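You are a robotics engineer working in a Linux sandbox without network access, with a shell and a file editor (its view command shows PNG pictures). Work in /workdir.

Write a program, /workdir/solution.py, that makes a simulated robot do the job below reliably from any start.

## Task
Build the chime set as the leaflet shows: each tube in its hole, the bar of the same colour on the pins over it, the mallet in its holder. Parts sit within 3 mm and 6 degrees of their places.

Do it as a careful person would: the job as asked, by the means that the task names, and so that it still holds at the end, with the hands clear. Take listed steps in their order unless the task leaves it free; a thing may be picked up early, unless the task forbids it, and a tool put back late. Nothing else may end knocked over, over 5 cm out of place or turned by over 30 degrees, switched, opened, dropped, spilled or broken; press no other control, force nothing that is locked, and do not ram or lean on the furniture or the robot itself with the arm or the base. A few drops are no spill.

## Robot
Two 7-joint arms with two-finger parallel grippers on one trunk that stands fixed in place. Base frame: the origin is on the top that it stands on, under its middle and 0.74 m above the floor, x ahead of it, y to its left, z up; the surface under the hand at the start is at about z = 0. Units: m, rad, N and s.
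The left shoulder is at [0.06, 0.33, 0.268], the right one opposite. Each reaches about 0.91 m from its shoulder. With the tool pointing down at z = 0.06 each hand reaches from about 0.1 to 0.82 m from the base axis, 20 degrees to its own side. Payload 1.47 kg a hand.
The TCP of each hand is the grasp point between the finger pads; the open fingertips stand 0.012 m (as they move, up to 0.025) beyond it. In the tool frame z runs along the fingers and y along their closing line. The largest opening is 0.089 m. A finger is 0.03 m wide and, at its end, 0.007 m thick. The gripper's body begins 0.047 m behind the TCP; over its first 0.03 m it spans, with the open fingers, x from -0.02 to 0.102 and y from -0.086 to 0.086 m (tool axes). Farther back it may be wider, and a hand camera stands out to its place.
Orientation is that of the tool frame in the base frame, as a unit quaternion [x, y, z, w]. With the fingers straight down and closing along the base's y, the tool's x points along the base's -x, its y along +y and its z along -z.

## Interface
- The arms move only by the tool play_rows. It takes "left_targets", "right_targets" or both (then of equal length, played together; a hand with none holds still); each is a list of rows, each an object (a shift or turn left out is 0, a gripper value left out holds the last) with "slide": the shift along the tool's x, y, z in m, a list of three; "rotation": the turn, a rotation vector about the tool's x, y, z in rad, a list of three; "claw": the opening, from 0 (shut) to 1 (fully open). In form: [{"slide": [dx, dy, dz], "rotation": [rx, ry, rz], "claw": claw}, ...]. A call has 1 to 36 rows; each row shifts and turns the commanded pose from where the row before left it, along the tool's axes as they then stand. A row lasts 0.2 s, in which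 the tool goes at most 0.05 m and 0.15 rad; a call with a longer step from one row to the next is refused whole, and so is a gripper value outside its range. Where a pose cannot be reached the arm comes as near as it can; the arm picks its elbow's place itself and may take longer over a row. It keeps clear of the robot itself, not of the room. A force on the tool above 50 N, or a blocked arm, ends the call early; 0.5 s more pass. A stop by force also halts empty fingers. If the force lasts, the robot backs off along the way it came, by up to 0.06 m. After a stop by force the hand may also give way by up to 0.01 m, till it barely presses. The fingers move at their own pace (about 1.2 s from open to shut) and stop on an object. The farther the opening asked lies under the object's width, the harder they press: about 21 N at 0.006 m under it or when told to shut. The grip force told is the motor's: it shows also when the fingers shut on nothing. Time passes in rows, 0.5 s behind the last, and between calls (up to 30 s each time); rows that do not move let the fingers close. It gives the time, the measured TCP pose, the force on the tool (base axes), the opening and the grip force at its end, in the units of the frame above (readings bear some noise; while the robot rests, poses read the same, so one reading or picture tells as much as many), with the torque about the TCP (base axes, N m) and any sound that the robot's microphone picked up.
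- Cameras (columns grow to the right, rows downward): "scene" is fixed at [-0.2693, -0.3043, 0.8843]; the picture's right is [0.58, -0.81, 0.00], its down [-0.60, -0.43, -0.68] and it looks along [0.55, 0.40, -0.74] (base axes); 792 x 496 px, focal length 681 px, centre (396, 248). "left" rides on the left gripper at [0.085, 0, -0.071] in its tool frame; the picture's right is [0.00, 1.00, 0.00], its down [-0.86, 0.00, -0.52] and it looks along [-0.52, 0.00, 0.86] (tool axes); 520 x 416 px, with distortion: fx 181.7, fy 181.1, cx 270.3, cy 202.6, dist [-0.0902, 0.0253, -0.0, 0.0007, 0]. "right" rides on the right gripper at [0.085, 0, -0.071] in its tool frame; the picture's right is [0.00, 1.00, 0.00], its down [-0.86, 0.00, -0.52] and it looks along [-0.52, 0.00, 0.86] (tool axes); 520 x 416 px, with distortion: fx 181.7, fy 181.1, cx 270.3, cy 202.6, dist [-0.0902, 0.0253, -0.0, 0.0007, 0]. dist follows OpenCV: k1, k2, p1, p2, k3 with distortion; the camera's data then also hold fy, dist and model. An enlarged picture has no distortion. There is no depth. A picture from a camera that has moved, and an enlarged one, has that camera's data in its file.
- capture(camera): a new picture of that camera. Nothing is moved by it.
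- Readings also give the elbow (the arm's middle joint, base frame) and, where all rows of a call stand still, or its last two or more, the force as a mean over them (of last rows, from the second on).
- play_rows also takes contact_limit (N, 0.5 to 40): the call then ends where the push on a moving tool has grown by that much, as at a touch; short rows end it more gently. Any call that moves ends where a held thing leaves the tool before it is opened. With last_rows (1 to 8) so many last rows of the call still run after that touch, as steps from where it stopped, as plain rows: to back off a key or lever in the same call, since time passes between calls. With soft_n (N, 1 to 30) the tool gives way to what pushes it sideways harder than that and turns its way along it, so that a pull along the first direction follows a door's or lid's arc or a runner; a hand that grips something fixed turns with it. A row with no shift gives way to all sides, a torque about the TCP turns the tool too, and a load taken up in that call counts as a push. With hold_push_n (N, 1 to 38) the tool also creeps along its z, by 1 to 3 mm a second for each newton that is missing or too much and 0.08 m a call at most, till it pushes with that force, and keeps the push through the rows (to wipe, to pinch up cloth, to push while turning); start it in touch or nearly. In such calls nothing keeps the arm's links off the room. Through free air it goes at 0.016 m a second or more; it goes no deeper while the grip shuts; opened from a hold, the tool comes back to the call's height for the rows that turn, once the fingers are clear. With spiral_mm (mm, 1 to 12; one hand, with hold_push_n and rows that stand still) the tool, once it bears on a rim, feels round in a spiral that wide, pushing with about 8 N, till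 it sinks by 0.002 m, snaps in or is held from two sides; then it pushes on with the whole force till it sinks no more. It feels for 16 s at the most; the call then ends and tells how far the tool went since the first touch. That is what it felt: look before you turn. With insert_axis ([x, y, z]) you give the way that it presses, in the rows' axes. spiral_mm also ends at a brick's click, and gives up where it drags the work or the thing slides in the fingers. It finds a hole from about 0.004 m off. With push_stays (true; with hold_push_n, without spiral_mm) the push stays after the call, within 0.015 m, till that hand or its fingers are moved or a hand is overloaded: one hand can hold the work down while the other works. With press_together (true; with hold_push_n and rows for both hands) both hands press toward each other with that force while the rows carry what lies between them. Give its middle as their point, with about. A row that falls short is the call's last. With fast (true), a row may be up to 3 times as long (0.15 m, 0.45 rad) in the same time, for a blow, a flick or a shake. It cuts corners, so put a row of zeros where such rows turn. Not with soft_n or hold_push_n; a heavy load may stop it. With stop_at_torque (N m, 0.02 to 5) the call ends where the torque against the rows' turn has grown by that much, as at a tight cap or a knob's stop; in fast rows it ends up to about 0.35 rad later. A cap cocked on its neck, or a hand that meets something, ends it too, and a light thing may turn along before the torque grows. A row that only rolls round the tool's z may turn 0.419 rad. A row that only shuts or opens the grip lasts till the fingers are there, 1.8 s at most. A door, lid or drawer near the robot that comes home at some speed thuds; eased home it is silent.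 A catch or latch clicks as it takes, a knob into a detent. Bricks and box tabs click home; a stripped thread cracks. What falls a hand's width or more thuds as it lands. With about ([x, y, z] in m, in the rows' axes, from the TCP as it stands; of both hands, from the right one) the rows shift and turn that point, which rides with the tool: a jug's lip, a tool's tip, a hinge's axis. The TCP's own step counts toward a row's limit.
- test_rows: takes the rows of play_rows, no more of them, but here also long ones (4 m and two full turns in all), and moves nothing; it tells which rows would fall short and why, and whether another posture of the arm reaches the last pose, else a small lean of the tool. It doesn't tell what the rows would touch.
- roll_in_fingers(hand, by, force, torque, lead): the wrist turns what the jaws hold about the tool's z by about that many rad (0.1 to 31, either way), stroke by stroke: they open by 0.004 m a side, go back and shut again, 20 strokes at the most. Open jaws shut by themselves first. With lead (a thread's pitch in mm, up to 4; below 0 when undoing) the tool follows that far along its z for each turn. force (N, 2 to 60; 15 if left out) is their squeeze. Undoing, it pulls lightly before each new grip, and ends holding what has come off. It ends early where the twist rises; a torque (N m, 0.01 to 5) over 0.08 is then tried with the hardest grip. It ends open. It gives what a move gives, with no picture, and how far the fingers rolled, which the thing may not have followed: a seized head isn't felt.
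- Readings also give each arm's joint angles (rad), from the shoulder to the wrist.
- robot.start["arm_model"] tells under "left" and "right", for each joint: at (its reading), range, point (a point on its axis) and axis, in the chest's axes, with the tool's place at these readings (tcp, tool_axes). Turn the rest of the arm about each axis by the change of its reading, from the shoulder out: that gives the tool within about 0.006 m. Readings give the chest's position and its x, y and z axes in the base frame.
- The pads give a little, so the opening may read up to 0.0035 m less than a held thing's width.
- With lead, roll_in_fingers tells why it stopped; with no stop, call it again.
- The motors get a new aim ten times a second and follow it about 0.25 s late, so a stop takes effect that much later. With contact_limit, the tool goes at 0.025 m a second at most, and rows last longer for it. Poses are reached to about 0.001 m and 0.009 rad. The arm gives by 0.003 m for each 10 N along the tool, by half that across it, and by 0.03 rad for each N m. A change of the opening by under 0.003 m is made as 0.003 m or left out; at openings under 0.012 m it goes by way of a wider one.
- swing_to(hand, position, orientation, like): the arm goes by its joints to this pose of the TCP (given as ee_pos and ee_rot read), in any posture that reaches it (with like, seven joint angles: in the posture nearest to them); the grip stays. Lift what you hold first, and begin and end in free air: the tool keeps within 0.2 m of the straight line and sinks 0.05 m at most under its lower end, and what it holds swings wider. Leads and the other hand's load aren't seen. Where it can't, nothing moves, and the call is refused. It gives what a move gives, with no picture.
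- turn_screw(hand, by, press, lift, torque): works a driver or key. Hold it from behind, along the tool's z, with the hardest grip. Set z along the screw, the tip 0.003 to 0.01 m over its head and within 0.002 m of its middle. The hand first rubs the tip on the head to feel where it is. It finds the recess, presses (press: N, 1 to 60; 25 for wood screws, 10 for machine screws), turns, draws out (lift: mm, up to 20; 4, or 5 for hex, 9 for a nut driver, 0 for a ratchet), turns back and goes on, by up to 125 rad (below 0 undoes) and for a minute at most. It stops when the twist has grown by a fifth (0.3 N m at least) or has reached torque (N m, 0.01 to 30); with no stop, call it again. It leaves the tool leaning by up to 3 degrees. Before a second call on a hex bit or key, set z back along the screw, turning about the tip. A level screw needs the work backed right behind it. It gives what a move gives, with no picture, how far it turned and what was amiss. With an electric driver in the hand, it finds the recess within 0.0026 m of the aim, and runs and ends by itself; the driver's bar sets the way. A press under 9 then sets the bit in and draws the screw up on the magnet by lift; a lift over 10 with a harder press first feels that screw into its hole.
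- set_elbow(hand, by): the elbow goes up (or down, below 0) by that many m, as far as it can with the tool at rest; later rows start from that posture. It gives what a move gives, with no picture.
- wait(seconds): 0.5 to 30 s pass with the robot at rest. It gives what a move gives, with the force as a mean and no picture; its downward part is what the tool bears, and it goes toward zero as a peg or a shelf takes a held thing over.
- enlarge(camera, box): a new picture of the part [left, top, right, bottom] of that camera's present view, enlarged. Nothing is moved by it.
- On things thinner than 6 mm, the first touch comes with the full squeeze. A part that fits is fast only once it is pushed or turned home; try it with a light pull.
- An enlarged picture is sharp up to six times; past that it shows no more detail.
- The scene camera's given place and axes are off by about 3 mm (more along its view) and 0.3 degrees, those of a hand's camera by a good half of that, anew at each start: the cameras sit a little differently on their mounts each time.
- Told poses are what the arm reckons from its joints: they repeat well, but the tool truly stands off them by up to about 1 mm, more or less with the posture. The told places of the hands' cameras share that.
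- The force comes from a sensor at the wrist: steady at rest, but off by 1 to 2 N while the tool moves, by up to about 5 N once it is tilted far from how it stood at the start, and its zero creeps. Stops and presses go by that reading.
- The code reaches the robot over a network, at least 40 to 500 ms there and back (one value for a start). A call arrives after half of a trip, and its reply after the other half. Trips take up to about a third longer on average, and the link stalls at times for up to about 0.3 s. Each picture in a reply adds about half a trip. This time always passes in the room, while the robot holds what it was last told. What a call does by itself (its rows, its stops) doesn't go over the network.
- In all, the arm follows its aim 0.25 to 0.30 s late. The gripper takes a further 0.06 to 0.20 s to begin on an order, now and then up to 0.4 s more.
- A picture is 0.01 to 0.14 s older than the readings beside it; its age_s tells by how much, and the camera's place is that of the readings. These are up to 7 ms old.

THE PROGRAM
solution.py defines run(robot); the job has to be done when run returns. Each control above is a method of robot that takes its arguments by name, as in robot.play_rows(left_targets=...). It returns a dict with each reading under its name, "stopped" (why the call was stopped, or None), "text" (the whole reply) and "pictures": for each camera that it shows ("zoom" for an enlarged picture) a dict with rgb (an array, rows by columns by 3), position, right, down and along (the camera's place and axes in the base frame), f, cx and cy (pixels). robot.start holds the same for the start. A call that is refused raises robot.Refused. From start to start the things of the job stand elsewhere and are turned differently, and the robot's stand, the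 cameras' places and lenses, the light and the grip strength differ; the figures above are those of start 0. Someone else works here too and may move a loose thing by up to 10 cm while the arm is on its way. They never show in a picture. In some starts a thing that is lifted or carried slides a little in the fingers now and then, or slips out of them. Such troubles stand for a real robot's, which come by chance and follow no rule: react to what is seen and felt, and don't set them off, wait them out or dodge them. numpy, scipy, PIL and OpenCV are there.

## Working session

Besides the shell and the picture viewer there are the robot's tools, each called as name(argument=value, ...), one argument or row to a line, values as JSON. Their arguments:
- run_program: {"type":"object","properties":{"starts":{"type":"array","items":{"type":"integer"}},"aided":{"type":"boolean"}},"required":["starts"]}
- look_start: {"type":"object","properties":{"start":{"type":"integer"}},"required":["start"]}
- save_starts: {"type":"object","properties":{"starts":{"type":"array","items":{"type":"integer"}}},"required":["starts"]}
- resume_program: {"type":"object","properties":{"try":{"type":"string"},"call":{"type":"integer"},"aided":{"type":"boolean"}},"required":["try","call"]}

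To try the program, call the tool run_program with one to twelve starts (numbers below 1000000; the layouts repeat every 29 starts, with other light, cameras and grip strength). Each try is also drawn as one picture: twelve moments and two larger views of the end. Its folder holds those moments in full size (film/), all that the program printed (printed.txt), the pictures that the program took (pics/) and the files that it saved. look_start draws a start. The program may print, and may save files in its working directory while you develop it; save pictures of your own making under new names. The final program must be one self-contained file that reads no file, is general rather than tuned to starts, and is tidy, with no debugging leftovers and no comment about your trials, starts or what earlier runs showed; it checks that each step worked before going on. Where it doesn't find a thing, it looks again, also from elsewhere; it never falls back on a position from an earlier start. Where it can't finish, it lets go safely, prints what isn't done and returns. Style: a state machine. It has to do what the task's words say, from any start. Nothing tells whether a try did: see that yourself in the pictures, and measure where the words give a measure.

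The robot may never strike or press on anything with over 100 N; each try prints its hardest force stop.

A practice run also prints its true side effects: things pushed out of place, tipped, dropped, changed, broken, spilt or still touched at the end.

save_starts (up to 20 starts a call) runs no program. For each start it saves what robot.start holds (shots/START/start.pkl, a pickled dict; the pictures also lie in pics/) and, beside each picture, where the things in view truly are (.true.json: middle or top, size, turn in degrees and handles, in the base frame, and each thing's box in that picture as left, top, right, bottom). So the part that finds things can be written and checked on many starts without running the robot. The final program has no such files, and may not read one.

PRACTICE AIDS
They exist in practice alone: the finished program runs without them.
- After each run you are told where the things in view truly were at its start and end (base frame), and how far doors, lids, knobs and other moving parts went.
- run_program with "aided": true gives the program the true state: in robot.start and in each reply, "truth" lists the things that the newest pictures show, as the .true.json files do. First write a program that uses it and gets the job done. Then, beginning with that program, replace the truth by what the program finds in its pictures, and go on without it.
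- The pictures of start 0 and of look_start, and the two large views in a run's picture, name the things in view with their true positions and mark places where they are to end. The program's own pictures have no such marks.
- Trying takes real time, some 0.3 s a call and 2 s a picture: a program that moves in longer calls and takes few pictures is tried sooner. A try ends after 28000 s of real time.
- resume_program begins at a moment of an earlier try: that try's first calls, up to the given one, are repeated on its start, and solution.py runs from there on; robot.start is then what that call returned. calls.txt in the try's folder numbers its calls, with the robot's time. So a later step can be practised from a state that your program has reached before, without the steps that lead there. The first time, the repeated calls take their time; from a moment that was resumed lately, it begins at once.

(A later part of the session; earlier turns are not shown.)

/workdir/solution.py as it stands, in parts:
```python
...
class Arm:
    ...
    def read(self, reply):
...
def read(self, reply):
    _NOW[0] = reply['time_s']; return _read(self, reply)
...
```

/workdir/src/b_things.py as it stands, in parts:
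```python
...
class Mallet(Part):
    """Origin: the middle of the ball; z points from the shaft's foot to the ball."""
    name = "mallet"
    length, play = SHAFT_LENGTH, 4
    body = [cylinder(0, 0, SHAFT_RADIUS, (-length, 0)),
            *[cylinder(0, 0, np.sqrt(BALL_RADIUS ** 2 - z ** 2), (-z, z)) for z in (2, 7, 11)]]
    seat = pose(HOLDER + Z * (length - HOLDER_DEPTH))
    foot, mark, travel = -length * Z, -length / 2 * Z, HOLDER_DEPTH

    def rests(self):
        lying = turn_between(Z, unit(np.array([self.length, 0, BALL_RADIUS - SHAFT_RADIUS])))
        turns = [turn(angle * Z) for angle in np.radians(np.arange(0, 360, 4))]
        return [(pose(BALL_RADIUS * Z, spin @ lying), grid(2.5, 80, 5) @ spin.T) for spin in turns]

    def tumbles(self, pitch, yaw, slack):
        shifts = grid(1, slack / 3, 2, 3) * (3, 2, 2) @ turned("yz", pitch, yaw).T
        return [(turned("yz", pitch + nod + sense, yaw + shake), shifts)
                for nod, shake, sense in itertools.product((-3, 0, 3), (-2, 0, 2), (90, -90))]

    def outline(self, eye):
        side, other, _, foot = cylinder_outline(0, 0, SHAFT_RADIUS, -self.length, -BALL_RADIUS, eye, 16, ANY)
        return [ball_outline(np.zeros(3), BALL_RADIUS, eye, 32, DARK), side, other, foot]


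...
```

```bash
cd /workdir && grep -n -A22 "plan green tube left stand up at\[115" runs/039_start241/log.txt | cut -c1-230; grep -n -A14 "plan green tube right seat at\[ 401" runs/039_start242/log.txt | cut -c1-260;  grep -n -A14 "plan blue tube right seat at\[ 352" runs/039_start244/log.txt | cut -c1-260; grep -n -A34 "plan green tube right seat at\[250" runs/039_start245/log.txt | cut -c1-260
```

```text
181:[ 359  172]   plan green tube left stand up at[115.5 167.1  35.2] [-31 -25  17] w30/42 c3.6 m12 94.1s
182-[ 359  172] APPROACH green tube
183-[ 372  184]     play left n50  -> [ 85.6 165.4  87.1] [-31.2 -24.6  16.8] gap43.5 F[0.4 0.2 0.2] q[ 2.3 -0.8 -0.4  3.1 -0.7  1.3 -1.1] 
184-[ 373  184]     fit v33 green tube q0.87 n99 [116.5 172.1  15.9] z[-52.5  22.6   3.8] yaw60.2 d[-1.2  0.4 -0.2]
185-[ 373  184] GRASP green tube
186-[ 374  186]     play left n2  -> [ 99.1 166.8  61.6] [-31.5 -25.2  16.3] gap43.5 F[ 0.3 -0.5  0.3] q[ 2.2 -0.7 -0.4  3.2 -0.9  1.1 -1.1] 
187-[ 376  188]     play left n6 6 -> [112.6 167.3  37.8] [-31.5 -25.2  16.2] gap43.5 F[ 0.7 -0.5 -0.1] q[ 2.4 -0.7 -0.8  3.2 -1.2  1.2 -1. ] 
188-[ 377  189]     play left n1 6 -> [113.8 167.9  35.2] [-31.5 -25.2  16.2] gap43.5 F[ 0.4 -0.8  0. ] q[ 2.4 -0.7 -0.9  3.2 -1.2  1.2 -1. ] 
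189-[ 378  190]     play left n1  -> [114.3 167.   35. ] [-31.5 -25.2  16.2] gap29.1 F[ 0.3 -0.7  0.3] q[ 2.4 -0.7 -0.9  3.2 -1.2  1.2 -1. ] 
190-[ 381  191]     play left n4  -> [ 99.4 166.3  69.1] [-31.3 -25.   16.9] gap29.1 F[ 0.3 -0.2 -0.2] q[ 2.5 -0.9 -0.7  3.1 -1.   1.3 -1. ] 
191-[ 381  191] CARRY green tube
192-[ 386  191] PUT_ASIDE green tube
193-[ 386  191] CARRY green tube
194-[ 387  191] SET_DOWN green tube
195-[ 400  200]     play left n35 4 -> [ 99.6 166.2  35. ] [-31.3 -25.   16.9] gap29.1 F[ 0.6 -0.7  0.5] q[ 2.5 -0.6 -0.8  3.1 -1.1  1.1 -0.9] stopped in row 19 (left hand): the force on the tool changed by as much as was asked; t
196-[ 403  201]     play left n1  -> [ 99.7 166.2  35. ] [-31.3 -25.   16.9] gap38.1 F[ 0.2 -0.7 -0.1] q[ 2.5 -0.6 -0.8  3.1 -1.1  1.1 -0.9] 
197-[ 405  203]     play left n5  -> [ 69.6 163.8  87.3] [-31.3 -25.   16.8] gap38.1 F[ 0.3  0.  -0.3] q[ 2.6 -0.8 -0.6  3.1 -0.8  1.4 -1. ] 
198-[ 405  203] RECOVER green tube
199-[ 405  203]   HUNT green tube [ 69.6 163.8  87.3]
200-[ 419  214]     play left n47  -> [235.2 213.5 300.7] [-90.2   0.    0.2] gap38.1 F[0.1 0.1 0.3] q[ 0.6 -1.  -0.   2.6 -0.   1.5  2.2] 
201-[ 425  218]     play left n16  -> [275.4 273.4 300.2] [179.8   0.2  -0.3] gap38.1 F[ 0.1 -0.2 -0.2] q[ 1.1 -1.1 -0.5  2.5 -0.4  1.6  0.8] 
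202-[ 429  220]     play left n10  -> [275.3  54.2 300.9] [179.9   0.    0.2] gap38.1 F[-0.2 -0.2  0. ] q[ 1.3 -0.5 -0.3  2.3 -0.1  1.3  1. ] 
203-[ 435  224]     play left n16  -> [234.5 113.4 300.3] [90.   0.3  0.2] gap38.1 F[ 0.1  0.  -0.1] q[ 1.6 -0.8 -0.5  2.4 -0.4  1.5 -0.3] 
166:[ 287  173]   plan green tube right seat at[ 401.5 -212.1   59. ] [-135    0    0] w30/42 c0.0 m12 1.2s
167-[ 287  173] APPROACH green tube
168-[ 292  178]     play right n18  -> [ 401.1 -212.8  119.7] [-135.2   -0.5   -0.2] gap42.1 F[-0.3 -0.2 -0.1] q[ 1.5 -0.5 -1.2  2.5 -0.6  0.9  0. ] 
169-[ 293  178]     fit v33 green tube q0.95 n97 [ 401.4 -212.    48. ] z[ 0.1  0.  57.3] yaw-0.0 d[-0.1  0.1  0. ]
170-[ 293  178] GRASP green tube
171-[ 295  180]     play right n3  -> [ 401.2 -212.7   89.3] [-134.8   -0.     0. ] gap42.1 F[-0.2 -0.1  0.4] q[ 1.6 -0.4 -1.3  2.6 -0.6  0.8 -0. ] 
172-[ 297  182]     play right n6 6 -> [ 401.7 -211.7   62.5] [-135.    -0.1    0.2] gap42.1 F[-0.4  0.1  0.3] q[ 1.8 -0.3 -1.5  2.6 -0.6  0.6 -0. ] 
173-[ 299  183]     play right n1 6 -> [ 401.8 -212.    59.6] [-135.    -0.     0.1] gap42.1 F[-0.2 -0.1  0.2] q[ 1.8 -0.3 -1.5  2.6 -0.6  0.6 -0. ] 
174-[ 301  185]     play right n1  -> [ 401.7 -212.1   59.5] [-135.    -0.     0.1] gap0.0 F[-0.2 -0.1  0.2] q[ 1.8 -0.3 -1.5  2.6 -0.6  0.6 -0. ] 
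175-[ 303  187]     play right n1  -> [ 401.7 -212.1   59.4] [-135.    -0.     0.1] gap42.8 F[-0.2 -0.2  0.3] q[ 1.8 -0.3 -1.5  2.6 -0.6  0.6 -0. ] 
176-[ 305  188]     play right n5  -> [ 401.4 -211.3  118.6] [-135.1    0.1    0.1] gap42.8 F[-0.1 -0.2 -0.2] q[ 1.5 -0.5 -1.2  2.6 -0.6  0.9  0. ] 
177-[ 305  188] RECOVER green tube
178-[ 305  188]   HUNT green tube [ 401.4 -211.3  118.6]
179-[ 309  192]     play right n12  -> [ 235.4 -161.5  300.5] [-89.8   0.1   0.1] gap42.8 F[ 0.  -0.4 -0.3] q[ 1.6 -1.  -0.5  2.5 -0.4  1.6 -0.3] 
180-[ 317  196]     play right n16  -> [ 276.4 -101.3  300.4] [179.8  -0.5   0. ] gap42.8 F[-0.1 -0.2  0. ] q[ 1.2 -0.6 -0.3  2.3 -0.2  1.4  1. ] 
108:[ 210  101]   plan blue tube right seat at[ 352.8 -160.3   64.9] [-165  -15    0] w30/42 c0.5 m12 1.3s
109-[ 210  101] APPROACH blue tube
110-[ 216  107]     play right n21  -> [ 368.4 -155.8  122.8] [-165.   -15.1   -0.1] gap42.0 F[ 0.  -0.2  0.2] q[ 0.6 -0.  -0.1  2.4  0.1  1.1  0.2] 
111-[ 217  107]     fit v27 blue tube q0.90 n93 [ 350.3 -160.9   54. ] z[ 0.1  0.  57.3] yaw0.0 d[-0.2 -0.   0. ]
112-[ 217  107] GRASP blue tube
113-[ 220  108]     play right n3  -> [ 360.4 -158.3   94.2] [-165.   -15.1   -0.1] gap42.0 F[ 0.6 -0.3  0.2] q[ 0.6  0.  -0.1  2.4  0.1  1.   0.2] 
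114-[ 222  110]     play right n6 6 -> [ 353.6 -159.8   68.3] [-165.   -15.1   -0.1] gap42.0 F[0.4 0.  0. ] q[ 0.6  0.  -0.1  2.5  0.1  0.9  0.2] 
115-[ 223  111]     play right n1 6 -> [ 352.2 -160.4   65.1] [-165.   -15.1   -0.1] gap42.0 F[ 0.2  0.2 -0.1] q[ 0.6  0.  -0.1  2.5  0.1  0.9  0.2] 
116-[ 225  112]     play right n1  -> [ 352.3 -160.4   65.1] [-165.   -14.9   -0.1] gap0.0 F[ 0.1  0.1 -0.1] q[ 0.6  0.  -0.1  2.5  0.1  0.9  0.2] 
117-[ 227  114]     play right n1  -> [ 352.3 -160.4   65.1] [-165.   -14.9   -0.1] gap42.0 F[ 0.1  0.1 -0.1] q[ 0.6  0.  -0.1  2.5  0.1  0.9  0.2] 
118-[ 229  115]     play right n5  -> [ 368.1 -156.2  123.5] [-165.1  -15.1    0.3] gap42.0 F[0.5 0.1 0. ] q[ 0.6 -0.  -0.1  2.4  0.1  1.1  0.2] 
119-[ 229  115] RECOVER blue tube
120-[ 229  115]   HUNT blue tube [ 368.1 -156.2  123.5]
121-[ 234  119]     play right n16  -> [ 235.3 -106.   299.4] [-89.8  -0.1   0.2] gap42.0 F[ 0.4  0.1 -0.1] q[ 0.9 -0.7 -0.   2.4 -0.   1.4 -0.7] 
122-[ 240  123]     play right n14  -> [276.1 -46.1 299.9] [179.9  -0.2   0.3] gap42.0 F[ 0.3  0.  -0.2] q[ 0.6 -0.4  0.3  2.2  0.1  1.3  0.8] 
81:[ 189   99]   plan green tube right seat at[250.6 -66.2  71. ] [-120    0    0] w30/42 c0.0 m12 1.6s
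82-[ 189   99] APPROACH green tube
83-[ 193  104]     play right n13  -> [250.6 -66.5 130.9] [-120.1   -0.2    0. ] gap42.0 F[-0.2 -0.4  0. ] q[ 0.8 -0.3  0.2  2.7  0.1  0.8 -0.2] 
84-[ 196  104]     fit v24 green tube q0.94 n97 [250.8 -66.3  60. ] z[-0.  -0.  57.3] yaw0.0 d[ 0.1 -0.1  0. ]
85-[ 196  104] GRASP green tube
86-[ 197  106]     play right n2  -> [250.9 -66.  101.5] [-120.1   -0.2    0. ] gap42.0 F[-0.1 -0.3  0.1] q[ 0.8 -0.3  0.2  2.7  0.1  0.7 -0.2] 
87-[ 199  108]     play right n6 6 -> [250.2 -66.5  73.2] [-120.1   -0.2    0. ] gap42.0 F[ 0.  -0.6  0.2] q[ 0.8 -0.2  0.2  2.7  0.1  0.6 -0.1] 
88-[ 200  109]     play right n1 6 -> [250.6 -66.1  71.5] [-119.7    0.3   -0.1] gap42.0 F[-0.4 -0.2  0.5] q[ 0.8 -0.2  0.2  2.8  0.1  0.6 -0.2] 
89-[ 202  111]     play right n1  -> [250.8 -66.4  71.2] [-119.7    0.3   -0.1] gap29.6 F[-0.4 -0.5  0.3] q[ 0.8 -0.2  0.2  2.8  0.1  0.6 -0.2] 
90-[ 206  112]     play right n4  -> [250.9 -66.5 108.6] [-119.7    0.3   -0.1] gap29.6 F[-0.1 -0.6 -0.2] q[ 0.8 -0.3  0.2  2.7  0.1  0.7 -0.2] 
91-[ 206  112] CARRY green tube
92-[ 213  116]     play right n12  -> [286.5  92.4 191. ] [179.9  -0.2   0. ] gap29.6 F[-0.2 -0.3 -0.1] q[ 0.7  0.1  0.3  2.1 -0.   1.   1.1] 
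93-[ 213  116] POISE green tube
94-[ 216  118]     play right n6 8 -> [286.5  92.8 160.9] [180.   -0.2   0. ] gap29.6 F[-0.1 -0.3  0.2] q[ 0.7  0.1  0.3  2.1 -0.   0.9  1.1] 
95-[ 216  118] ALIGN green tube
96-[ 219  118]     fit v25 green tube q0.87 n87 [287.7  91.5 150.2] z[ 0.4 -0.8 57.3] yaw-60.0 d[ 1.3 -1.3  0.2]
97-[ 219  118]     fit v25 frame q0.90 n61 [285.9 136.9  86.3] z[-0.   0.  57.3] yaw-0.0 d[-0.2 -0.  -0. ]
98-[ 219  118] LOWER green tube
99-[ 219  118]   goal seat [284.6  93.4 115. ] [180.    0.1   0.8] rise 46 held [ 1.3  1.3 10.7] z[  0.1   0.8 -57.3] yaw60.0
100-[ 222  120]     play right n2 6 -> [284.6  92.9 155. ] [-180.     0.3    0.8] gap29.6 F[-0.1 -0.5  0. ] q[ 0.8  0.1  0.3  2.1 -0.1  0.9  1.1] 
101-[ 223  122]     play right n1 6 -> [284.9  93.4 150.2] [180.  -0.   1.] gap29.6 F[-0.2 -0.3  0.1] q[ 0.8  0.1  0.3  2.1 -0.1  0.9  1.1] 
102-[ 225  123]     play right n1 6 -> [285.1  93.5 147. ] [-180.     0.2    0.9] gap29.6 F[0.1 0.1 0. ] q[ 0.8  0.1  0.3  2.1 -0.1  0.9  1.1] 
103-[ 233  127]     play right n17 7 -> [284.9  93.8 113.6] [-180.     0.3    0.8] gap29.6 F[-0.4 -0.3  0. ] q[ 0.8  0.2  0.3  2.2 -0.1  0.8  1.2] 
104-[ 233  127] RELEASE green tube
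105-[ 236  128]     play right n1  -> [284.9  93.8 113.7] [-180.     0.5    0.8] gap34.4 F[-0.2 -0.3  0.3] q[ 0.8  0.2  0.3  2.2 -0.1  0.8  1.2] 
106-[ 238  130]     play right n4  -> [284.7  94.3 173.8] [-180.     0.5    0.8] gap34.4 F[-0.1 -0.3  0. ] q[ 0.7  0.1  0.4  2.1 -0.1  1.   1.1] 
107-[ 240  130]     fit v26 green tube q0.60 n77 [286.1  92.3  98.3] z[-0.2 -0.  57.3] yaw-60.0 d[ 0.2  0.4 -0.1]
108-[ 241  130]     fit v26 green tube q0.72 n58 [285.   92.3  96.2] z[ 0.3  0.1 57.3] yaw-60.0 d[-0.9  0.4 -2.1]
109-[ 241  130] RECOVER green tube
110-[ 241  130]   HUNT green tube [284.7  94.3 173.8]
111-[ 247  135]     play right n17  -> [236.6 144.5 300.5] [-90.   -0.1  -0.4] gap34.4 F[ 0.1 -0.5  0.4] q[ 0.8  0.1  0.5  1.7 -0.   1.3 -0.3] 
112-[ 257  140]     play right n16  -> [276.2 204.6 300.2] [-179.9   -0.1   -0.2] gap34.4 F[-0.2 -0.4  0.3] q[ 0.9  0.4  0.3  1.4 -0.1  1.4  1.3] 
113-[ 264  144]     play right n10  -> [275.5 -15.6 300.5] [-179.9   -0.1    0.2] gap34.4 F[-0.4 -0.4  0.3] q[ 0.8 -0.3  0.1  2.2  0.1  1.3  0.9] 
114-[ 272  150]     play right n16  -> [236.   45.  300.4] [89.9  0.1  0.1] gap34.4 F[-0.2 -0.5  0.2] q[ 0.6 -0.2  0.5  2.1  0.1  1.3  2.6] 
115-[ 273  150]     fit v27 green tube q0.74 n260 [286.9  91.5  97.1] z[ 2.2 -6.4 56.9] yaw0.1 d[ 1.  -0.4 -1.2]
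```

```bash
cd /workdir && sed -i 's/    length, play = SHAFT_LENGTH, 4$/    length, play = SHAFT_LENGTH, 3.5/' src/b_things.py && ./mk.sh clean && python3 - <<'EOF'
import ast,re,collections
s=open('/workdir/solution.py').read(); t=ast.parse(s)
names=[]
for n in ast.walk(t):
    if isinstance(n,(ast.FunctionDef,ast.ClassDef)): names.append(n.name)
    if isinstance(n,ast.Name) and isinstance(n.ctx,ast.Store): names.append(n.id)
    if isinstance(n,ast.Attribute) and isinstance(n.ctx,ast.Store): names.append(n.attr)
    if isinstance(n,ast.arg): names.append(n.arg)
    if isinstance(n,ast.alias): names.append(n.asname or n.name)
print([n for n in set(names) if len(re.findall(r'\b'+re.escape(n)+r'\b',s))<2])
for f in ast.walk(t):
    if isinstance(f,ast.FunctionDef):
        st={n.id for n in ast.walk(f) if isinstance(n,ast.Name) and isinstance(n.ctx,ast.Store)}|{a.arg for a in f.args.args}
        ld={n.id for n in ast.walk(f) if isinstance(n,ast.Name) and isinstance(n.ctx,ast.Load)}
        u=st-ld-{'_','self'}
        if u: print(f.name,u)
print(max(map(len,s.split('\n'))), 'open(' in s, re.findall(r'(?i).*\b(?:trial|debug|start \d|truth)\b.*',s)[:8])
EOF
cat src/a_geometry.py
```

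```text
1847 solution.py
[]
outline {'eye'}
align {'arm'}
120 False []
"""Builds the chime set: tubes into their holes, bars onto the pins, mallet into its holder.

Lengths are in millimetres and angles in radians; poses are 4x4 matrices in the base frame.
Things are found by fitting their outlines to the pictures of the hand cameras. Moves are
checked against a model of the room and by the robot's own row test before they are played.
"""
import contextlib
import functools
import itertools
from collections import namedtuple

import cv2
import numpy as np
from scipy import ndimage
from scipy.spatial.transform import Rotation

# ---------------------------------------------------------------- the kit

Note = namedtuple("Note", "colour hues tube_length bar_length pin_span hole_y")
NOTES = (
    Note("red", (-25, 14), 75, 158, 43.7, 90),
    Note("orange", (15, 37), 66, 149, 41.25, 45),
    Note("yellow", (39, 70), 58, 141, 38.9, 0),
    Note("green", (78, 175), 48, 129, 35.7, -45),
    Note("blue", (195, 265), 42, 122, 33.7, -90),
)
WOOD_HUES = (18, 42)
BOARD_TOP, RACK_TOP, DECK_TOP = 12, 22, 86.5
HOLE_RADIUS, POST_RADIUS, POST_HEIGHT, PIN_TOP = 13.12, 6.3, 17.2, 29.5
HOLDER, HOLDER_RADIUS, HOLDER_DEPTH = np.array([50.0, -149, 4]), 4.7, 34
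COLLAR_RADIUS, COLLAR_HEIGHT, BORE_RADIUS, TUBE_RADIUS, FILLET = 15.17, 12, 11.05, 12.5, 3.3
BAR_WIDTH, BAR_HEIGHT, BAR_HOLE_RADIUS = 26, 5, 2.75
BALL_RADIUS, SHAFT_RADIUS, SHAFT_LENGTH = 11.75, 3.95, 165

# ---------------------------------------------------------------- geometry

X, Y, Z = np.eye(3)
DOWN = np.diag([-1.0, 1.0, -1.0])


def unit(v):
    return v / np.maximum(np.linalg.norm(v, axis=-1, keepdims=True), 1e-9)


def turn(vector):
    return cv2.Rodrigues(np.array(vector, float))[0]


def turn_vector(matrix):
    sine = (matrix - matrix.T)[(2, 0, 1), (1, 2, 0)] / 2
    if np.trace(matrix) < -0.9:
        return cv2.Rodrigues(matrix)[0].ravel()
    return unit(sine) * np.arctan2(np.linalg.norm(sine), (np.trace(matrix) - 1) / 2)


def turned(order, *degrees):
    """Turns about the fixed axes, one after the other."""
    return Rotation.from_euler(order, degrees, degrees=True).as_matrix()


def turn_between(a, b):
    """The least turn that takes direction a to direction b."""
    normal = np.cross(a, b)
    return turn(unit(normal) * np.arctan2(np.linalg.norm(normal), a @ b))


def wrap(angle):
    return (angle + np.pi) % (2 * np.pi) - np.pi


def heading(angle):
    return np.array([np.cos(angle), np.sin(angle), 0.0])


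def pose(position, rotation=np.eye(3)):
    matrix = np.eye(4)
    matrix[:3, :3], matrix[:3, 3] = rotation, position
    return matrix


def shifted(matrix, shift):
    return pose(matrix[:3, 3] + shift, matrix[:3, :3])


def inverse(matrix):
    return pose(-matrix[:3, 3] @ matrix[:3, :3], matrix[:3, :3].T)


def apply(matrix, points):
    return np.asarray(points, float) @ matrix[:3, :3].T + matrix[:3, 3]


def distance(a, b):
    return np.linalg.norm(a[:3, 3] - b[:3, 3])


def alike(a, b, angle, length=20):
    return distance(a, b) < length and np.trace(a[:3, :3].T @ b[:3, :3]) > 3 - angle ** 2


def tool_pose(position, yaw=0.0, pitch=0.0, roll=0.0):
    """With no turn the fingers point down, close along y, and the camera is on the robot's side."""
    return pose(position, turn(yaw * Z) @ turn(pitch * Y) @ turn(roll * X) @ DOWN)


def tool_angles(tool):
    r = tool[:3, :3] @ DOWN
    return np.array([np.arctan2(r[1, 0], r[0, 0]), -np.arcsin(r[2, 0]), np.arctan2(r[2, 1], r[2, 2])])


def lean(tool):
    return np.arccos(np.clip(-tool[2, 2], -1, 1))


def blend(a, b, share):
    """The pose that lies a share of the way from a to b."""
    spin = turn_vector(b[:3, :3] @ a[:3, :3].T)
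    return pose(a[:3, 3] + share * (b - a)[:3, 3], turn(share * spin) @ a[:3, :3])


def between(waypoints, step, angle):
    """Poses along straight legs through the waypoints, at most step and angle apart."""
    path = [waypoints[0]]
    for a, b in zip(waypoints, waypoints[1:]):
        shift, spin = b[:3, 3] - a[:3, 3], turn_vector(b[:3, :3] @ a[:3, :3].T)
        count = int(np.ceil(max(np.linalg.norm(shift) / step, np.linalg.norm(spin) / angle) - 1e-3))
        path += [pose(a[:3, 3] + shift * k / count, turn(spin * k / count) @ a[:3, :3]) for k in range(1, count + 1)]
    return path


def grid(step, reach_x, reach_y, reach_z=0):
    """Points in a box about the origin."""
    axes = [np.arange(-(r // step), r // step + 1) * step for r in (reach_x, reach_y, reach_z)]
    return np.stack(np.meshgrid(*axes, indexing="ij"), -1).reshape(-1, 3).astype(float)


Solid = namedtuple("Solid", "pose half round")


def box(x, y, z):
    """A box, given by its three ranges."""
    ranges = np.sort(np.array([x, y, z], float))
    return Solid(pose(ranges.mean(1)), np.diff(ranges)[:, 0] / 2, False)


def cylinder(x, y, radius, z):
    return box((x - radius, x + radius), (y - radius, y + radius), z)._replace(round=True)


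def rod(start, end, radius):
    start, end = np.array(start, float), np.array(end, float)
    half = np.array([radius, radius, np.linalg.norm(end - start) / 2 + radius])
    return Solid(pose((start + end) / 2, turn_between(Z, unit(end - start))), half, True)


def placed(matrix, solids, grow=0):
    return [Solid(matrix @ s.pose, s.half + grow, s.round) for s in solids]


def balls(solids, least=3.5):
    """Balls (x, y, z, radius) that fill the solids."""
    rows = []
    for solid in solids:
        radius = max(solid.half[0] if solid.round else solid.half.min(), least)
        spans = np.maximum(solid.half - radius, 0)
        axes = [np.linspace(-s, s, int(np.ceil(1.5 * s / radius)) + 1) for s in spans]
        rows += [[*apply(solid.pose, point), radius] for point in itertools.product(*axes)]
    return np.array(rows).reshape(-1, 4)


def as_balls(points):
    return np.column_stack([points, np.zeros(len(points))])


def carried(spheres, path):
    """Balls that ride on the tool, at each pose of a path."""
    path = np.array(path)
    centres = spheres[:, :3] @ path[:, :3, :3].transpose(0, 2, 1) + path[:, None, :3, 3]
    return np.dstack([centres, np.tile(spheres[:, 3], (len(path), 1))])


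def clearance(spheres, solids, horizon=30):
    """The least gap between each ball and the solids, up to the horizon."""
    flat = spheres.reshape(-1, 4)
    gaps = np.full(len(flat), float(horizon))
    low = (flat[:, :3] - flat[:, 3:]).min(0) - horizon
    high = (flat[:, :3] + flat[:, 3:]).max(0) + horizon
    for solid in solids:
        centre, rotation = solid.pose[:3, 3], solid.pose[:3, :3]
        extent = np.abs(rotation) @ solid.half
        if (centre + extent < low).any() or (centre - extent > high).any():
            continue
        x, y, z = np.abs(rotation.T @ (flat[:, :3] - centre).T)
        if solid.round:
            x = y = np.hypot(x, y) - solid.half[0]
            across = np.maximum(x, 0)
        else:
            x, y = x - solid.half[0], y - solid.half[1]
            across = np.hypot(np.maximum(x, 0), np.maximum(y, 0))
        z = z - solid.half[2]
        depth = np.minimum(np.maximum(np.maximum(x, y), z), 0)
        gaps = np.minimum(gaps, np.hypot(across, np.maximum(z, 0)) + depth - flat[:, 3])
    return gaps.reshape(spheres.shape[:-1])


def hidden(eye, points, solids):
    """Which points have a solid between them and the eye."""
    covered = np.zeros(len(points), bool)
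    for solid in solids:
        half, rotation = solid.half - 0.4, solid.pose[:3, :3]
        origin = (eye - solid.pose[:3, 3]) @ rotation
        rays = (points - eye) @ rotation + 1e-9
        a, b = (-half - origin) / rays, (half - origin) / rays
        enter, leave = np.minimum(a, b).max(1), np.maximum(a, b).min(1)
        if solid.round:
            square = (rays[:, :2] ** 2).sum(1)
            middle = -(rays[:, :2] @ origin[:2]) / square
            chord = np.sqrt(np.maximum(middle ** 2 - (origin[:2] @ origin[:2] - half[0] ** 2) / square, 0))
            enter, leave = np.maximum(enter, middle - chord), np.minimum(leave, middle + chord)
        covered |= (enter < leave) & (enter < 1) & (enter > 0)
    return covered
```

```bash
cd /workdir && cat src/b_things.py | sed -n 1,215p; cat src/c_vision.py
```

```text
# ---------------------------------------------------------------- things and their outlines

# An edge point is a row: place, tangent, outward direction, and what tells inside from outside.
ANY, DARK, BRIGHT, TINT = range(4)


def arc(centre, radius, start, end, count, kind, outward=0):
    angles = start + (np.arange(count) + 0.5) / count * (end - start)
    radial = np.stack([np.cos(angles), np.sin(angles), np.zeros(count)], 1)
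    tangent = radial[:, [1, 0, 2]] * (-1, 1, 0)
    return np.column_stack([centre + radius * radial, tangent, radial + outward * Z, np.full(count, kind)])


def circle(centre, radius, count, kind):
    return arc(np.array(centre, float), radius, 0, 2 * np.pi, count, kind)


def line(start, end, outward, count, kind):
    start, end = np.array(start, float), np.array(end, float)
    points = start + np.outer((np.arange(count) + 0.5) / count, end - start)
    return np.column_stack([points, np.tile([*unit(end - start), *outward, kind], (count, 1))])


def cylinder_outline(x, y, radius, low, high, eye, count, kind):
    """The silhouette of a cylinder along z: the two sides, the high end and the low end."""
    facing = np.arctan2(eye[1] - y, eye[0] - x)
    spread = np.arccos(radius / max(np.hypot(eye[0] - x, eye[1] - y), radius))
    edges = []
    for side in (1, -1):
        outward = heading(facing + side * spread)
        foot = np.array([x, y, 0]) + radius * outward
        steps = int(np.clip(count * (high - low) / (3 * radius), 2, 1.5 * count))
        edges.append(line(foot + low * Z, foot + high * Z, outward, steps, kind)[:steps if spread else 0])
    for z, sense in ((high, 1), (low, -1)):
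        end = facing + (2 * np.pi - spread if sense * (eye[2] - z) > 0 else -spread)
        steps = int(count * abs(end - facing - spread) / np.pi)
        edges.append(arc(np.array([x, y, z]), radius, facing + spread, end, steps, kind, sense))
    return edges


def ball_outline(centre, radius, eye, count, kind):
    sight = eye - centre
    share = radius / np.linalg.norm(sight)
    edges = circle(share * radius * Z, radius * np.sqrt(1 - share ** 2), count, kind)
    return moved_edges(pose(centre, turn_between(Z, unit(sight))), edges)


def box_outline(half_x, half_y, height, eye, spacing):
    """The edges of a flat, coloured box whose top is at z = 0; a side that shows has two."""
    edges = []
    for outward, along, reach, span in ((X, Y, half_x, half_y), (Y, X, half_y, half_x)):
        for normal in (outward, -outward):
            start, end = (normal * reach + sense * along * (span - 2) for sense in (-1, 1))
            count = max(int(2 * span / spacing), 6)
            for z in (0, -height) if eye @ normal > reach else (0,):
                edges.append(line(start + z * Z, end + z * Z, normal, count // (1 + (eye @ normal > reach)), TINT))
    return edges


def moved_edges(matrix, edges):
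    rotation = matrix[:3, :3].T
    return np.column_stack([apply(matrix, edges[:, :3]), edges[:, 3:6] @ rotation,
                            edges[:, 6:9] @ rotation, edges[:, 9]])


class Thing:
    """Something with a body of solids and an outline, both in its own axes."""
    hues = WOOD_HUES
    least_share = 0  # so much of the outline has to show for a full score
    body = ()
    pose = None

    def solids(self, grow=0):
        return [] if self.pose is None else placed(self.pose, self.body, grow)


class Frame(Thing):
    """Origin: the middle hole, on the deck."""
    name = "frame"

    def __init__(self):
        self.posts = [(side * note.pin_span, note.hole_y) for note in NOTES for side in (1, -1)]
        self.body = [box((-68, 68), (-126, 126), (-12, 0)),
                     box((-68, 68), (124, 137), (-75, 6)), box((-68, 68), (-137, -124), (-75, 6)),
                     box((36, 64), (-161, -137), (-36, HOLDER[2]))]
        for x, y in self.posts:
            self.body += [cylinder(x, y, POST_RADIUS, (0, POST_HEIGHT)), cylinder(x, y, 2.4, (0, PIN_TOP))]

    def outline(self, eye):
        edges = [circle((0, note.hole_y, 0), HOLE_RADIUS, 20, DARK) for note in NOTES]
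        for x, y in self.posts:
            edges += cylinder_outline(x, y, POST_RADIUS, 0, POST_HEIGHT, eye, 5, DARK)
        return edges + [circle(HOLDER, HOLDER_RADIUS, 20, DARK)]


class Leaflet(Thing):
    """A folded card. Origin: the middle of its front foot; it leans back toward +x."""
    name = "leaflet"
    ridge = np.array([71.0, 0, 297])
    face = pose(ridge / 2, turn_between(Z, unit(ridge)))
    body = [*placed(face, [box((0, 8), (-210, 210), (-153, 153))]), box((40, 110), (-210, 210), (0, 150)),
            box((68, 95), (-210, 210), (0, 297))]

    def outline(self, eye):
        left, right = 210 * Y, -210 * Y
        return [line(left, left + self.ridge, Y, 30, BRIGHT), line(right, right + self.ridge, -Y, 30, BRIGHT),
                line(left + self.ridge, right + self.ridge, unit(self.ridge), 30, BRIGHT),
                line(left, right, -unit(self.ridge), 30, BRIGHT)]


class Bench(Thing):
    """The work board with its rack and the mallet's stand, and the furniture round it.

    Origin: on the table, under the frame's middle hole.
    """
    name = "bench"
    leaflet = pose((116, -9, 0))
    stand, stand_top = np.array([55.0, -359, BOARD_TOP]), 52
    supports = [box((-900, 900), (-900, 900), (-100, 0)), box((-103, 103), (-407, 389), (-5, BOARD_TOP)),
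                box((-41, -29), (160, 376), (0, RACK_TOP)), box((29, 41), (160, 376), (0, RACK_TOP))]
    body = [cylinder(*stand[:2], 12.5, (0, stand_top)), box((229, 400), (-900, 900), (0, 900)),
            box((182, 240), (-487, -451), (115, 455)), box((-60, 400), (595, 900), (0, 900)),
            box((135, 185), (-620, -570), (0, 900)), box((135, 185), (552, 600), (0, 900))]
    woodwork = [box((93, 106), (-410, 392), (0, 20)), box((-93, -106), (-410, 392), (0, 20)),
                box((-106, 106), (-410, -397), (0, 20)), box((-900, 900), (160, 900), (0, 60)),
                box((-75, 75), (-145, 145), (0, 300)), box((170, 900), (-900, 900), (0, 900))]


class Part(Thing):
    """A thing that goes onto the frame: foot first, down by travel from the mouth of its seat.

    Its colour shows at mark. rests() lists the ways it can rest on a level surface, the usual one first,
    each with the shifts over which a patch of its colour leaves its place open. tumbles() does the same
    for any pose that goes with a streak of its colour: its direction, and the slack along it.
    """
    seat, foot, mark, travel = np.eye(4), np.zeros(3), np.zeros(3), 0
    lengthwise = Z
    aloft = 60  # with its middle higher than this it lies on top of something
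    sidestep = -22  # how far beside its seat it is held so that the seat shows in the picture
    play = 4.5  # seen this near to its seat, at the seat's height, it can only be in it
    least_share = 0.6
    tries, snags = 0, ()


class Tube(Part):
    """Origin: the middle of the collar's top; z points from the foot to the collar."""
    sidestep = 0

    def __init__(self, note):
        self.name, self.hues = note.colour + " tube", note.hues
        self.length = note.tube_length
        self.body = [cylinder(0, 0, COLLAR_RADIUS, (-COLLAR_HEIGHT, 0)),
                     cylinder(0, 0, TUBE_RADIUS, (-self.length, -COLLAR_HEIGHT))]
        self.seat = pose((0, note.hole_y, COLLAR_HEIGHT))
        self.foot, self.mark, self.travel = -self.length * Z, -4 * Z, self.length - COLLAR_HEIGHT

    def lying(self, middle, direction):
        """The pose in which it lies on a surface at middle, with its collar toward the direction."""
        axis = unit(direction + Z * (COLLAR_RADIUS - TUBE_RADIUS) / self.travel)
        foot = middle - direction * self.length / 2 + TUBE_RADIUS * Z
        return pose(foot + axis * self.length, turn_between(Z, axis))

    def rests(self):
        lying = [self.lying(np.zeros(3), heading(angle)) for angle in np.radians(np.arange(0, 360, 15))]
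        return [(at, grid(2, 12, 12)) for at in (pose(self.length * Z), *lying, pose(np.zeros(3), DOWN))]

    def tumbles(self, *_):
        return [(turned("yz", tilt, yaw), grid(3, 6, 6, 9)) for tilt in range(0, 181, 15)
                for yaw in np.linspace(0, 360, int(24 * np.sin(np.radians(tilt))) + 1, endpoint=False)]

    def outline(self, eye):
        edges = cylinder_outline(0, 0, COLLAR_RADIUS, -COLLAR_HEIGHT, 0, eye, 20, TINT)
        side, other, _, foot = cylinder_outline(0, 0, TUBE_RADIUS, FILLET - self.length, -COLLAR_HEIGHT, eye, 12, ANY)
        radial = foot[:, 6:9] * (1, 1, 0)
        normals = unit(np.cross(foot[:, 3:6], foot[:, :3] - eye))
        foot[:, :3] += FILLET * (normals * np.sign((normals * foot[:, 6:9]).sum(1, keepdims=True)) - radial)
        edges += [side, other, foot]
        if unit(eye)[2] > 0.25:
            edges.append(circle((0, 0, 0), BORE_RADIUS, 28, DARK))
        return edges


class Bar(Part):
    """Origin: the middle of the top; x runs along the bar."""
    least_share, lengthwise, aloft = 0.8, X, 26
    over = pose(-BAR_HEIGHT * Z, np.diag([1.0, -1, -1]))

    def __init__(self, note):
        self.name, self.hues = note.colour + " bar", note.hues
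        self.length, self.pin_span = note.bar_length, note.pin_span
        self.body = [box((-self.length / 2, self.length / 2), (-BAR_WIDTH / 2, BAR_WIDTH / 2), (-BAR_HEIGHT, 0))]
        self.seat = pose((0, note.hole_y, POST_HEIGHT + BAR_HEIGHT))
        self.foot, self.travel = -BAR_HEIGHT * Z, PIN_TOP - POST_HEIGHT

    def rests(self):
        turns = [turn(angle * Z) for angle in np.radians(np.arange(0, 180, 5))]
        return [(pose(BAR_HEIGHT * Z, spin), grid(2.5, 70, 10) @ spin.T) for spin in turns]

    def tumbles(self, pitch, yaw, slack):
        shifts = grid(1, slack / 5, 2, 4) * (5, 3, 3) @ turned("yz", pitch, yaw).T
        return [(turned("xyz", roll, pitch + nod, yaw), shifts) for nod in (-4, 0, 4) for roll in range(-75, 91, 15)]

    def outline(self, eye):
        if eye[2] < -BAR_HEIGHT / 2:
            return [moved_edges(self.over, edges) for edges in self.outline(apply(self.over, eye))]
        edges = box_outline(self.length / 2, BAR_WIDTH / 2, BAR_HEIGHT, eye, 5)
        return edges + [circle((side * self.pin_span, 0, 0), BAR_HOLE_RADIUS, 12, ANY) for side in (1, -1)]


class Mallet(Part):
    """Origin: the middle of the ball; z points from the shaft's foot to the ball."""
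    name = "mallet"
    length, play = SHAFT_LENGTH, 3.5
    body = [cylinder(0, 0, SHAFT_RADIUS, (-length, 0)),
            *[cylinder(0, 0, np.sqrt(BALL_RADIUS ** 2 - z ** 2), (-z, z)) for z in (2, 7, 11)]]
# ---------------------------------------------------------------- pictures

Match = namedtuple("Match", "pose quality seen")
NO_MATCH = Match(None, 0.0, 0)


class View:
    """A picture with its camera; bias is the shift and turn from the camera's told pose to its true one."""

    def __init__(self, picture, bias=np.zeros(6), blinds=()):
        axes = Rotation.from_matrix(np.array([picture[k] for k in ("right", "down", "along")]).T).as_matrix()
        self.eye, self.axes = 1000 * np.array(picture["position"]) + axes @ bias[:3], axes @ turn(bias[3:])
        self.focal = np.array([picture["f"], picture.get("fy", picture["f"])])
        self.centre = np.array([picture["cx"], picture["cy"]]) - 0.5
        self.distortion = picture.get("dist", (0, 0))[:2]
        self.rgb = cv2.GaussianBlur(np.asarray(picture["rgb"], np.float32), (0, 0), 0.8)
        self.size = np.array(self.rgb.shape[1::-1])
        self.blinds = list(blinds)
        self.layers = {}

    def project(self, points):
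        local = (points - self.eye) @ self.axes
        flat = np.clip(local[..., :2] / np.maximum(local[..., 2:], 1), -3, 3)
        square = (flat ** 2).sum(-1, keepdims=True)
        return flat * (1 + square * (self.distortion[0] + square * self.distortion[1])) * self.focal + self.centre

    def shows(self, points, border=3):
        pixels = self.project(points)
        return ((pixels > border) & (pixels < self.size - 1 - border)).all(-1)

    def sample(self, points, hues):
        """Red, green, blue and the chroma within a range of hues at these points."""
        if hues not in self.layers:
            hue, saturation, value = cv2.split(cv2.cvtColor(self.rgb, cv2.COLOR_RGB2HSV))
            outside = np.abs((hue - sum(hues) / 2 + 180) % 360 - 180) - (hues[1] - hues[0]) / 2
            self.layers[hues] = np.dstack([self.rgb, saturation * value * np.clip(0.5 - outside / 4, 0, 1)])
        pixels = self.project(points).astype(np.float32)
        return cv2.remap(self.layers[hues], pixels, None, cv2.INTER_LINEAR, borderMode=cv2.BORDER_REPLICATE)

    def edges(self, thing, at, others):
        """The thing's visible edge points at a pose, with their normals across the line of sight."""
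        edges = moved_edges(at, np.vstack(thing.outline(apply(inverse(at), self.eye))))
        covered = hidden(self.eye, edges[:, :3], placed(at, thing.body) + self.blinds + others)
        edges = edges[~covered & self.shows(edges[:, :3])]
        normals = unit(np.cross(edges[:, 3:6], edges[:, :3] - self.eye))
        normals *= np.sign((normals * edges[:, 6:9]).sum(1, keepdims=True))
        return edges[:, :3], normals, edges[:, 9].astype(int)

    def pixel_size(self, points):
        return np.linalg.norm(points - self.eye, axis=-1) / self.focal[0]


def tint(samples):
    return samples[..., 3] / (samples[..., :3].max(-1) + 20)


def contrast(inside, outside, kinds):
    """The colour step across edges, and how well (-1 to 1) it is of the kind expected."""
    change = outside - inside
    step = np.sqrt((change[..., :3] ** 2).sum(-1))
    level = (inside[..., :3] + outside[..., :3]).sum(-1) / 6 + 25
    plain, lighter = np.minimum(step / level / 0.35, 1), change[..., :3].sum(-1) / level / 0.7
    tinted = np.maximum(-change[..., 3] / level / 0.2, plain * np.clip(6 * tint(inside), 0.4, 0.6))
    return step, np.clip(np.choose(kinds[:, None], [plain, lighter, -lighter, tinted]), -1, 1)


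def outline_scores(view, thing, at, shifts, others):
    """For each shift of a pose, how much contrast the thing's outline meets in the picture."""
    points, normals, kinds = view.edges(thing, at, others)
    if len(points) < 12:
        return np.zeros(len(shifts))
    across = (np.maximum(1.5 * view.pixel_size(points), 1.5)[:, None] * normals)[:, None]
    points = points[:, None] + shifts
    _, fits = contrast(view.sample(points - across, thing.hues), view.sample(points + across, thing.hues), kinds)
    weights = np.where(kinds == ANY, 0.5, 1)
    return weights @ (fits * view.shows(points)) / (weights.sum() + 10)


def seek(views, thing, trials, others, count):
    """Trials are poses, each with shifts to try; gives the few poses at which the outline meets most contrast."""
    ranked = []
    for at, shifts in trials:
        scores = sum(outline_scores(view, thing, at, shifts, others) for view in views)
        ranked.append((scores.max(), shifted(at, shifts[scores.argmax()])))
    return [at for score, at in sorted(ranked, key=lambda entry: -entry[0])[:count] if score > 0]


def find_edges(view, hues, points, normals, kinds, reach):
    """How far along its normal each edge point finds its edge, and how surely."""
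    pitch = np.maximum(reach / 10, 0.6 * view.pixel_size(points))
    steps = np.arange(-13, 14)
    profile = view.sample(points[:, None] + (normals * pitch[:, None])[:, None] * steps[:, None], hues)
    pairs = (profile[:, 1:] + profile[:, :-1]) / 2
    step, fits = contrast(pairs[:, :-3], pairs[:, 3:], kinds)
    before, peak, after = step[:, :-2], step[:, 1:-1], step[:, 2:]
    sure = np.where((peak >= before) & (peak > after) & (peak > 5), np.maximum(fits[:, 1:-1], 0), 0)
    offsets = (steps[3:-3] + 0.5 * (before - after) / np.minimum(before - 2 * peak + after, -1e-6)) * pitch[:, None]
    offsets = np.where(sure > 0, offsets, 0)
    width = np.maximum(reach, 3 * pitch)[:, None]
    best = (sure * peak ** 0.3 * np.exp(-(offsets / width) ** 2)).argmax(1)
    rows = np.arange(len(points))
    return offsets[rows, best], sure[rows, best]


def sightings(view, thing, at, others, reach):
    """For each edge point in a picture: place, normal, kind, offset to its edge, sureness, noise and tint inside."""
    points, normals, kinds = view.edges(thing, at, others)
    if len(points) < 12:
        return None
    size = view.pixel_size(points)
    inside = view.sample((points - normals * np.maximum(2 * size, 1.5)[:, None])[None], thing.hues)[0]
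    return (points, normals, kinds, *find_edges(view, thing.hues, points, normals, kinds, reach),
            0.1 + 0.5 * size, tint(inside))


def fit(views, thing, start, spread, reach, others, axes=np.eye(3)):
    """Draws the outline onto the pictures' edges, from a pose that is right to about reach.

    spread tells how far the pose may stray from start: three shifts and three turns (degrees) in axes.
    """
    scale = np.kron(np.eye(2), axes.T) / np.r_[spread[:3], np.radians(spread[3:])][:, None]
    prior = scale.T @ scale
    at = start
    for share in (1, 0.7, 0.5, 0.3, 0.2, 0.1, 0.1):
        seen = [sightings(view, thing, at, others, max(share * reach, 0.8)) for view in views]
        if not any(seen):
            return NO_MATCH
        points, normals, kinds, offsets, sure, noise, tints = map(np.concatenate, zip(*filter(None, seen)))
        slopes = np.hstack([normals, np.cross(points - at[:3, 3], normals)])
        stray = np.r_[at[:3, 3] - start[:3, 3], turn_vector(at[:3, :3] @ start[:3, :3].T)]
        change = np.zeros(6)
        for softness in (0.5, 0.25, 0.12, 0.06, 0.03):
            misses = (offsets - slopes @ change) / (noise + softness * share * reach)
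            weights = sure / (1 + misses ** 2) ** 1.5 / (2 * noise) ** 2
            change = np.linalg.solve(slopes.T @ (weights[:, None] * slopes) + prior,
                                     slopes.T @ (weights * offsets) - prior @ stray)
        at = pose(at[:3, 3] + change[:3], turn(change[3:]) @ at[:3, :3])
    agree = np.minimum(2 * sure, 1) * (np.abs(offsets - slopes @ change) < 2.5 * noise)
    weights = np.where(kinds == ANY, 0.5, 1)
    whole = np.vstack(thing.outline(apply(inverse(at), views[0].eye)))
    least = thing.least_share * (whole[:, 9] != ANY).sum() * (1 + len(views)) / 2
    coloured = min((tints[kinds == TINT] > 0.06).mean() / 0.3, 1) if TINT in kinds else 1
    return Match(at, (0.5 + coloured / 2) * (weights @ agree) / (max(weights.sum(), least) + 3), len(points))


def best_of(matches):
    return max(matches, key=lambda match: match.quality, default=NO_MATCH)


def recognise(views, thing, trials, spread, others, axes=np.eye(3), count=3):
    """The best fit from the most promising of the trials."""
    return best_of(fit(views, thing, at, spread, 3 + views[0].pixel_size(at[:3, 3]), others, axes)
                   for at in seek(views, thing, trials, others, count))


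def lettering(view, bar):
    """How much the middle of a bar's visible face has thin strokes that are whiter than the face round them."""
    white = view.sample(apply(bar.pose, grid(0.5, 12, 10)).reshape(49, 41, 3), bar.hues)[..., :3].min(-1)
    ground = ndimage.grey_opening(white, 11)
    return np.percentile(((white - ground) / (ground + 10))[8:-8, 6:-6], 95)


def patches(view, hues, centre, reach):
    """Points about the centre, at its height, where a patch of these hues stands out; the strongest first."""
    cells = centre + grid(3, reach, reach).reshape(2 * (reach // 3) + 1, -1, 3)
    plan = (tint(view.sample(cells, hues)) * view.shows(cells)) ** 2
    near, wide = cv2.GaussianBlur(plan, (0, 0), 2.5), cv2.GaussianBlur(plan, (0, 0), 4)
    flanks = [np.roll(wide, step, (0, 1)) + np.roll(wide, np.negative(step), (0, 1))
              for step in ((13, 0), (0, 13), (9, 9), (9, -9))]
    strength = near - 0.25 * np.max(flanks, 0) - 0.25 * np.mean(flanks, 0)
    peaks = (strength == cv2.dilate(strength, np.ones((11, 11)))) & (strength > 0.002)
    return cells[peaks][np.argsort(-strength[peaks])]


def streaks(views, hues, least, centre, known, screens):
    """Clouds of points about the centre, outside the known solids, that pass a tint in all views which show them.

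    Each is given by its middle, its direction and its length; the strongest come first.
    """
    cells = (centre * (1, 1, 0) + 88 * Z + grid(4, 180, 220, 88)).reshape(91, 111, -1, 3)
    tints = np.array([tint(view.sample(cells.reshape(91, -1, 3), hues)).reshape(cells.shape[:3]) for view in views])
    some = (tints > least).sum(0) >= 2
    points = cells[some]
    shown = np.array([view.shows(points) & ~hidden(view.eye, points, screens + view.blinds) for view in views])
    levels = np.where(shown, np.log(np.maximum(tints[:, some] - least, 0) + 0.01), 0).sum(0)
    free = clearance(as_balls(points), known) > 0
    strength = np.zeros(some.shape)
    strength[some] = np.exp(levels / np.maximum(shown.sum(0), 1)) * free * (shown.sum(0) >= 2) * shown.mean(0) ** 0.5
    strength = ndimage.gaussian_filter(strength, 0.7)
    while strength.max() > 0.04:
        labels = ndimage.label(strength > strength.max() / 2)[0]
        cloud = labels == labels.flat[strength.argmax()]
        if cloud.sum() > 8:
            points, weights = cells[cloud], strength[cloud] ** 2
            direction = np.linalg.eigh(np.cov(points.T, aweights=weights))[1][:, 2]
            yield np.average(points, 0, weights), direction, np.ptp(points @ direction)
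        strength[ndimage.binary_dilation(cloud, iterations=3)] = 0
```

```bash
cd /workdir; grep -n "def align" -A40 src/f_job.py; cat mk.sh
```

```text
309:    def align(self):
310-        """Corrects the goal for the way the part sits in the hand; after two misses it aims round in a spiral."""
311-        arm, part, bay, goal = self.arm, self.part, self.bay, self.goal
312-        self.entries += 1
313-        if self.entries > MOST_ENTRIES:
314-            return self.put_aside
315-        seating, held = goal.kind == SEAT, self.grip.held
316-        target = inverse(bay.frame.pose) @ goal.tool @ held
317-        view = self.inspect(seating)
318-        if view is None and goal.kind in (SEAT, HAND_OVER):
319-            self.entries += 4
320-            return self.poise
321-        if goal.kind == HAND_OVER:
322-            return self.hand_over
323-        if seating and isinstance(part, Bar) and lettering(view, part) < 0.3:
324-            self.kind, self.grip = HAND_OVER, self.grip._replace(held=self.grip.held @ Bar.over)
325-            return self.carry
326-        if strayed(part, held, self.grip.held) > 5 or not alike(held, self.grip.held, 0.15):
327-            return self.carry
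328-        self.goal = goal._replace(tool=bay.frame.pose @ target @ inverse(self.grip.held))
329-        self.probe = 0.75 * np.sqrt(max(self.entries - 2, 0)) * heading(2.4 * self.entries)
330-        return self.lower
331-
332-    def hand_over(self):
333-        """Passes a bar that is held face down to the other hand, which takes it from the side of its letter."""
334-        giver, taker = self.arm, self.other(self.arm)
335-        for grip, route in itertools.islice(self.bay.takeovers(giver, taker, self.part), 12):
336-            if taker.allows(route + [grip.tool]):
337-                if not taker.move(route, gap=grip.opening) and self.close_in(taker, grip):
338-                    giver.set_gap(self.grip.opening)
339-                    giver.move([backed(giver.aim, HOVER)], step=12)
340-                    self.arm, self.grip, self.kind, self.entries = taker, grip, SEAT, 0
341-                else:
342-                    self.part.snags += (grip.tool,)
343-                    self.entries += 7
344-                break
345-        else:
346-            self.kind, self.grip = STAND_UP, self.grip._replace(held=self.grip.held @ Bar.over)
347-        self.make_way(self.arm)
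348-        self.arm.set_gap(0)
349-        return self.carry if self.holds() else self.recover
#!/bin/sh
cd /workdir
if [ "$1" = clean ]; then cat src/[a-y]_*.py > solution.py; else cat src/[a-y]_*.py dev/debug.py > solution.py; fi
python3 -m py_compile solution.py && rm -rf __pycache__ && wc -l solution.py
```

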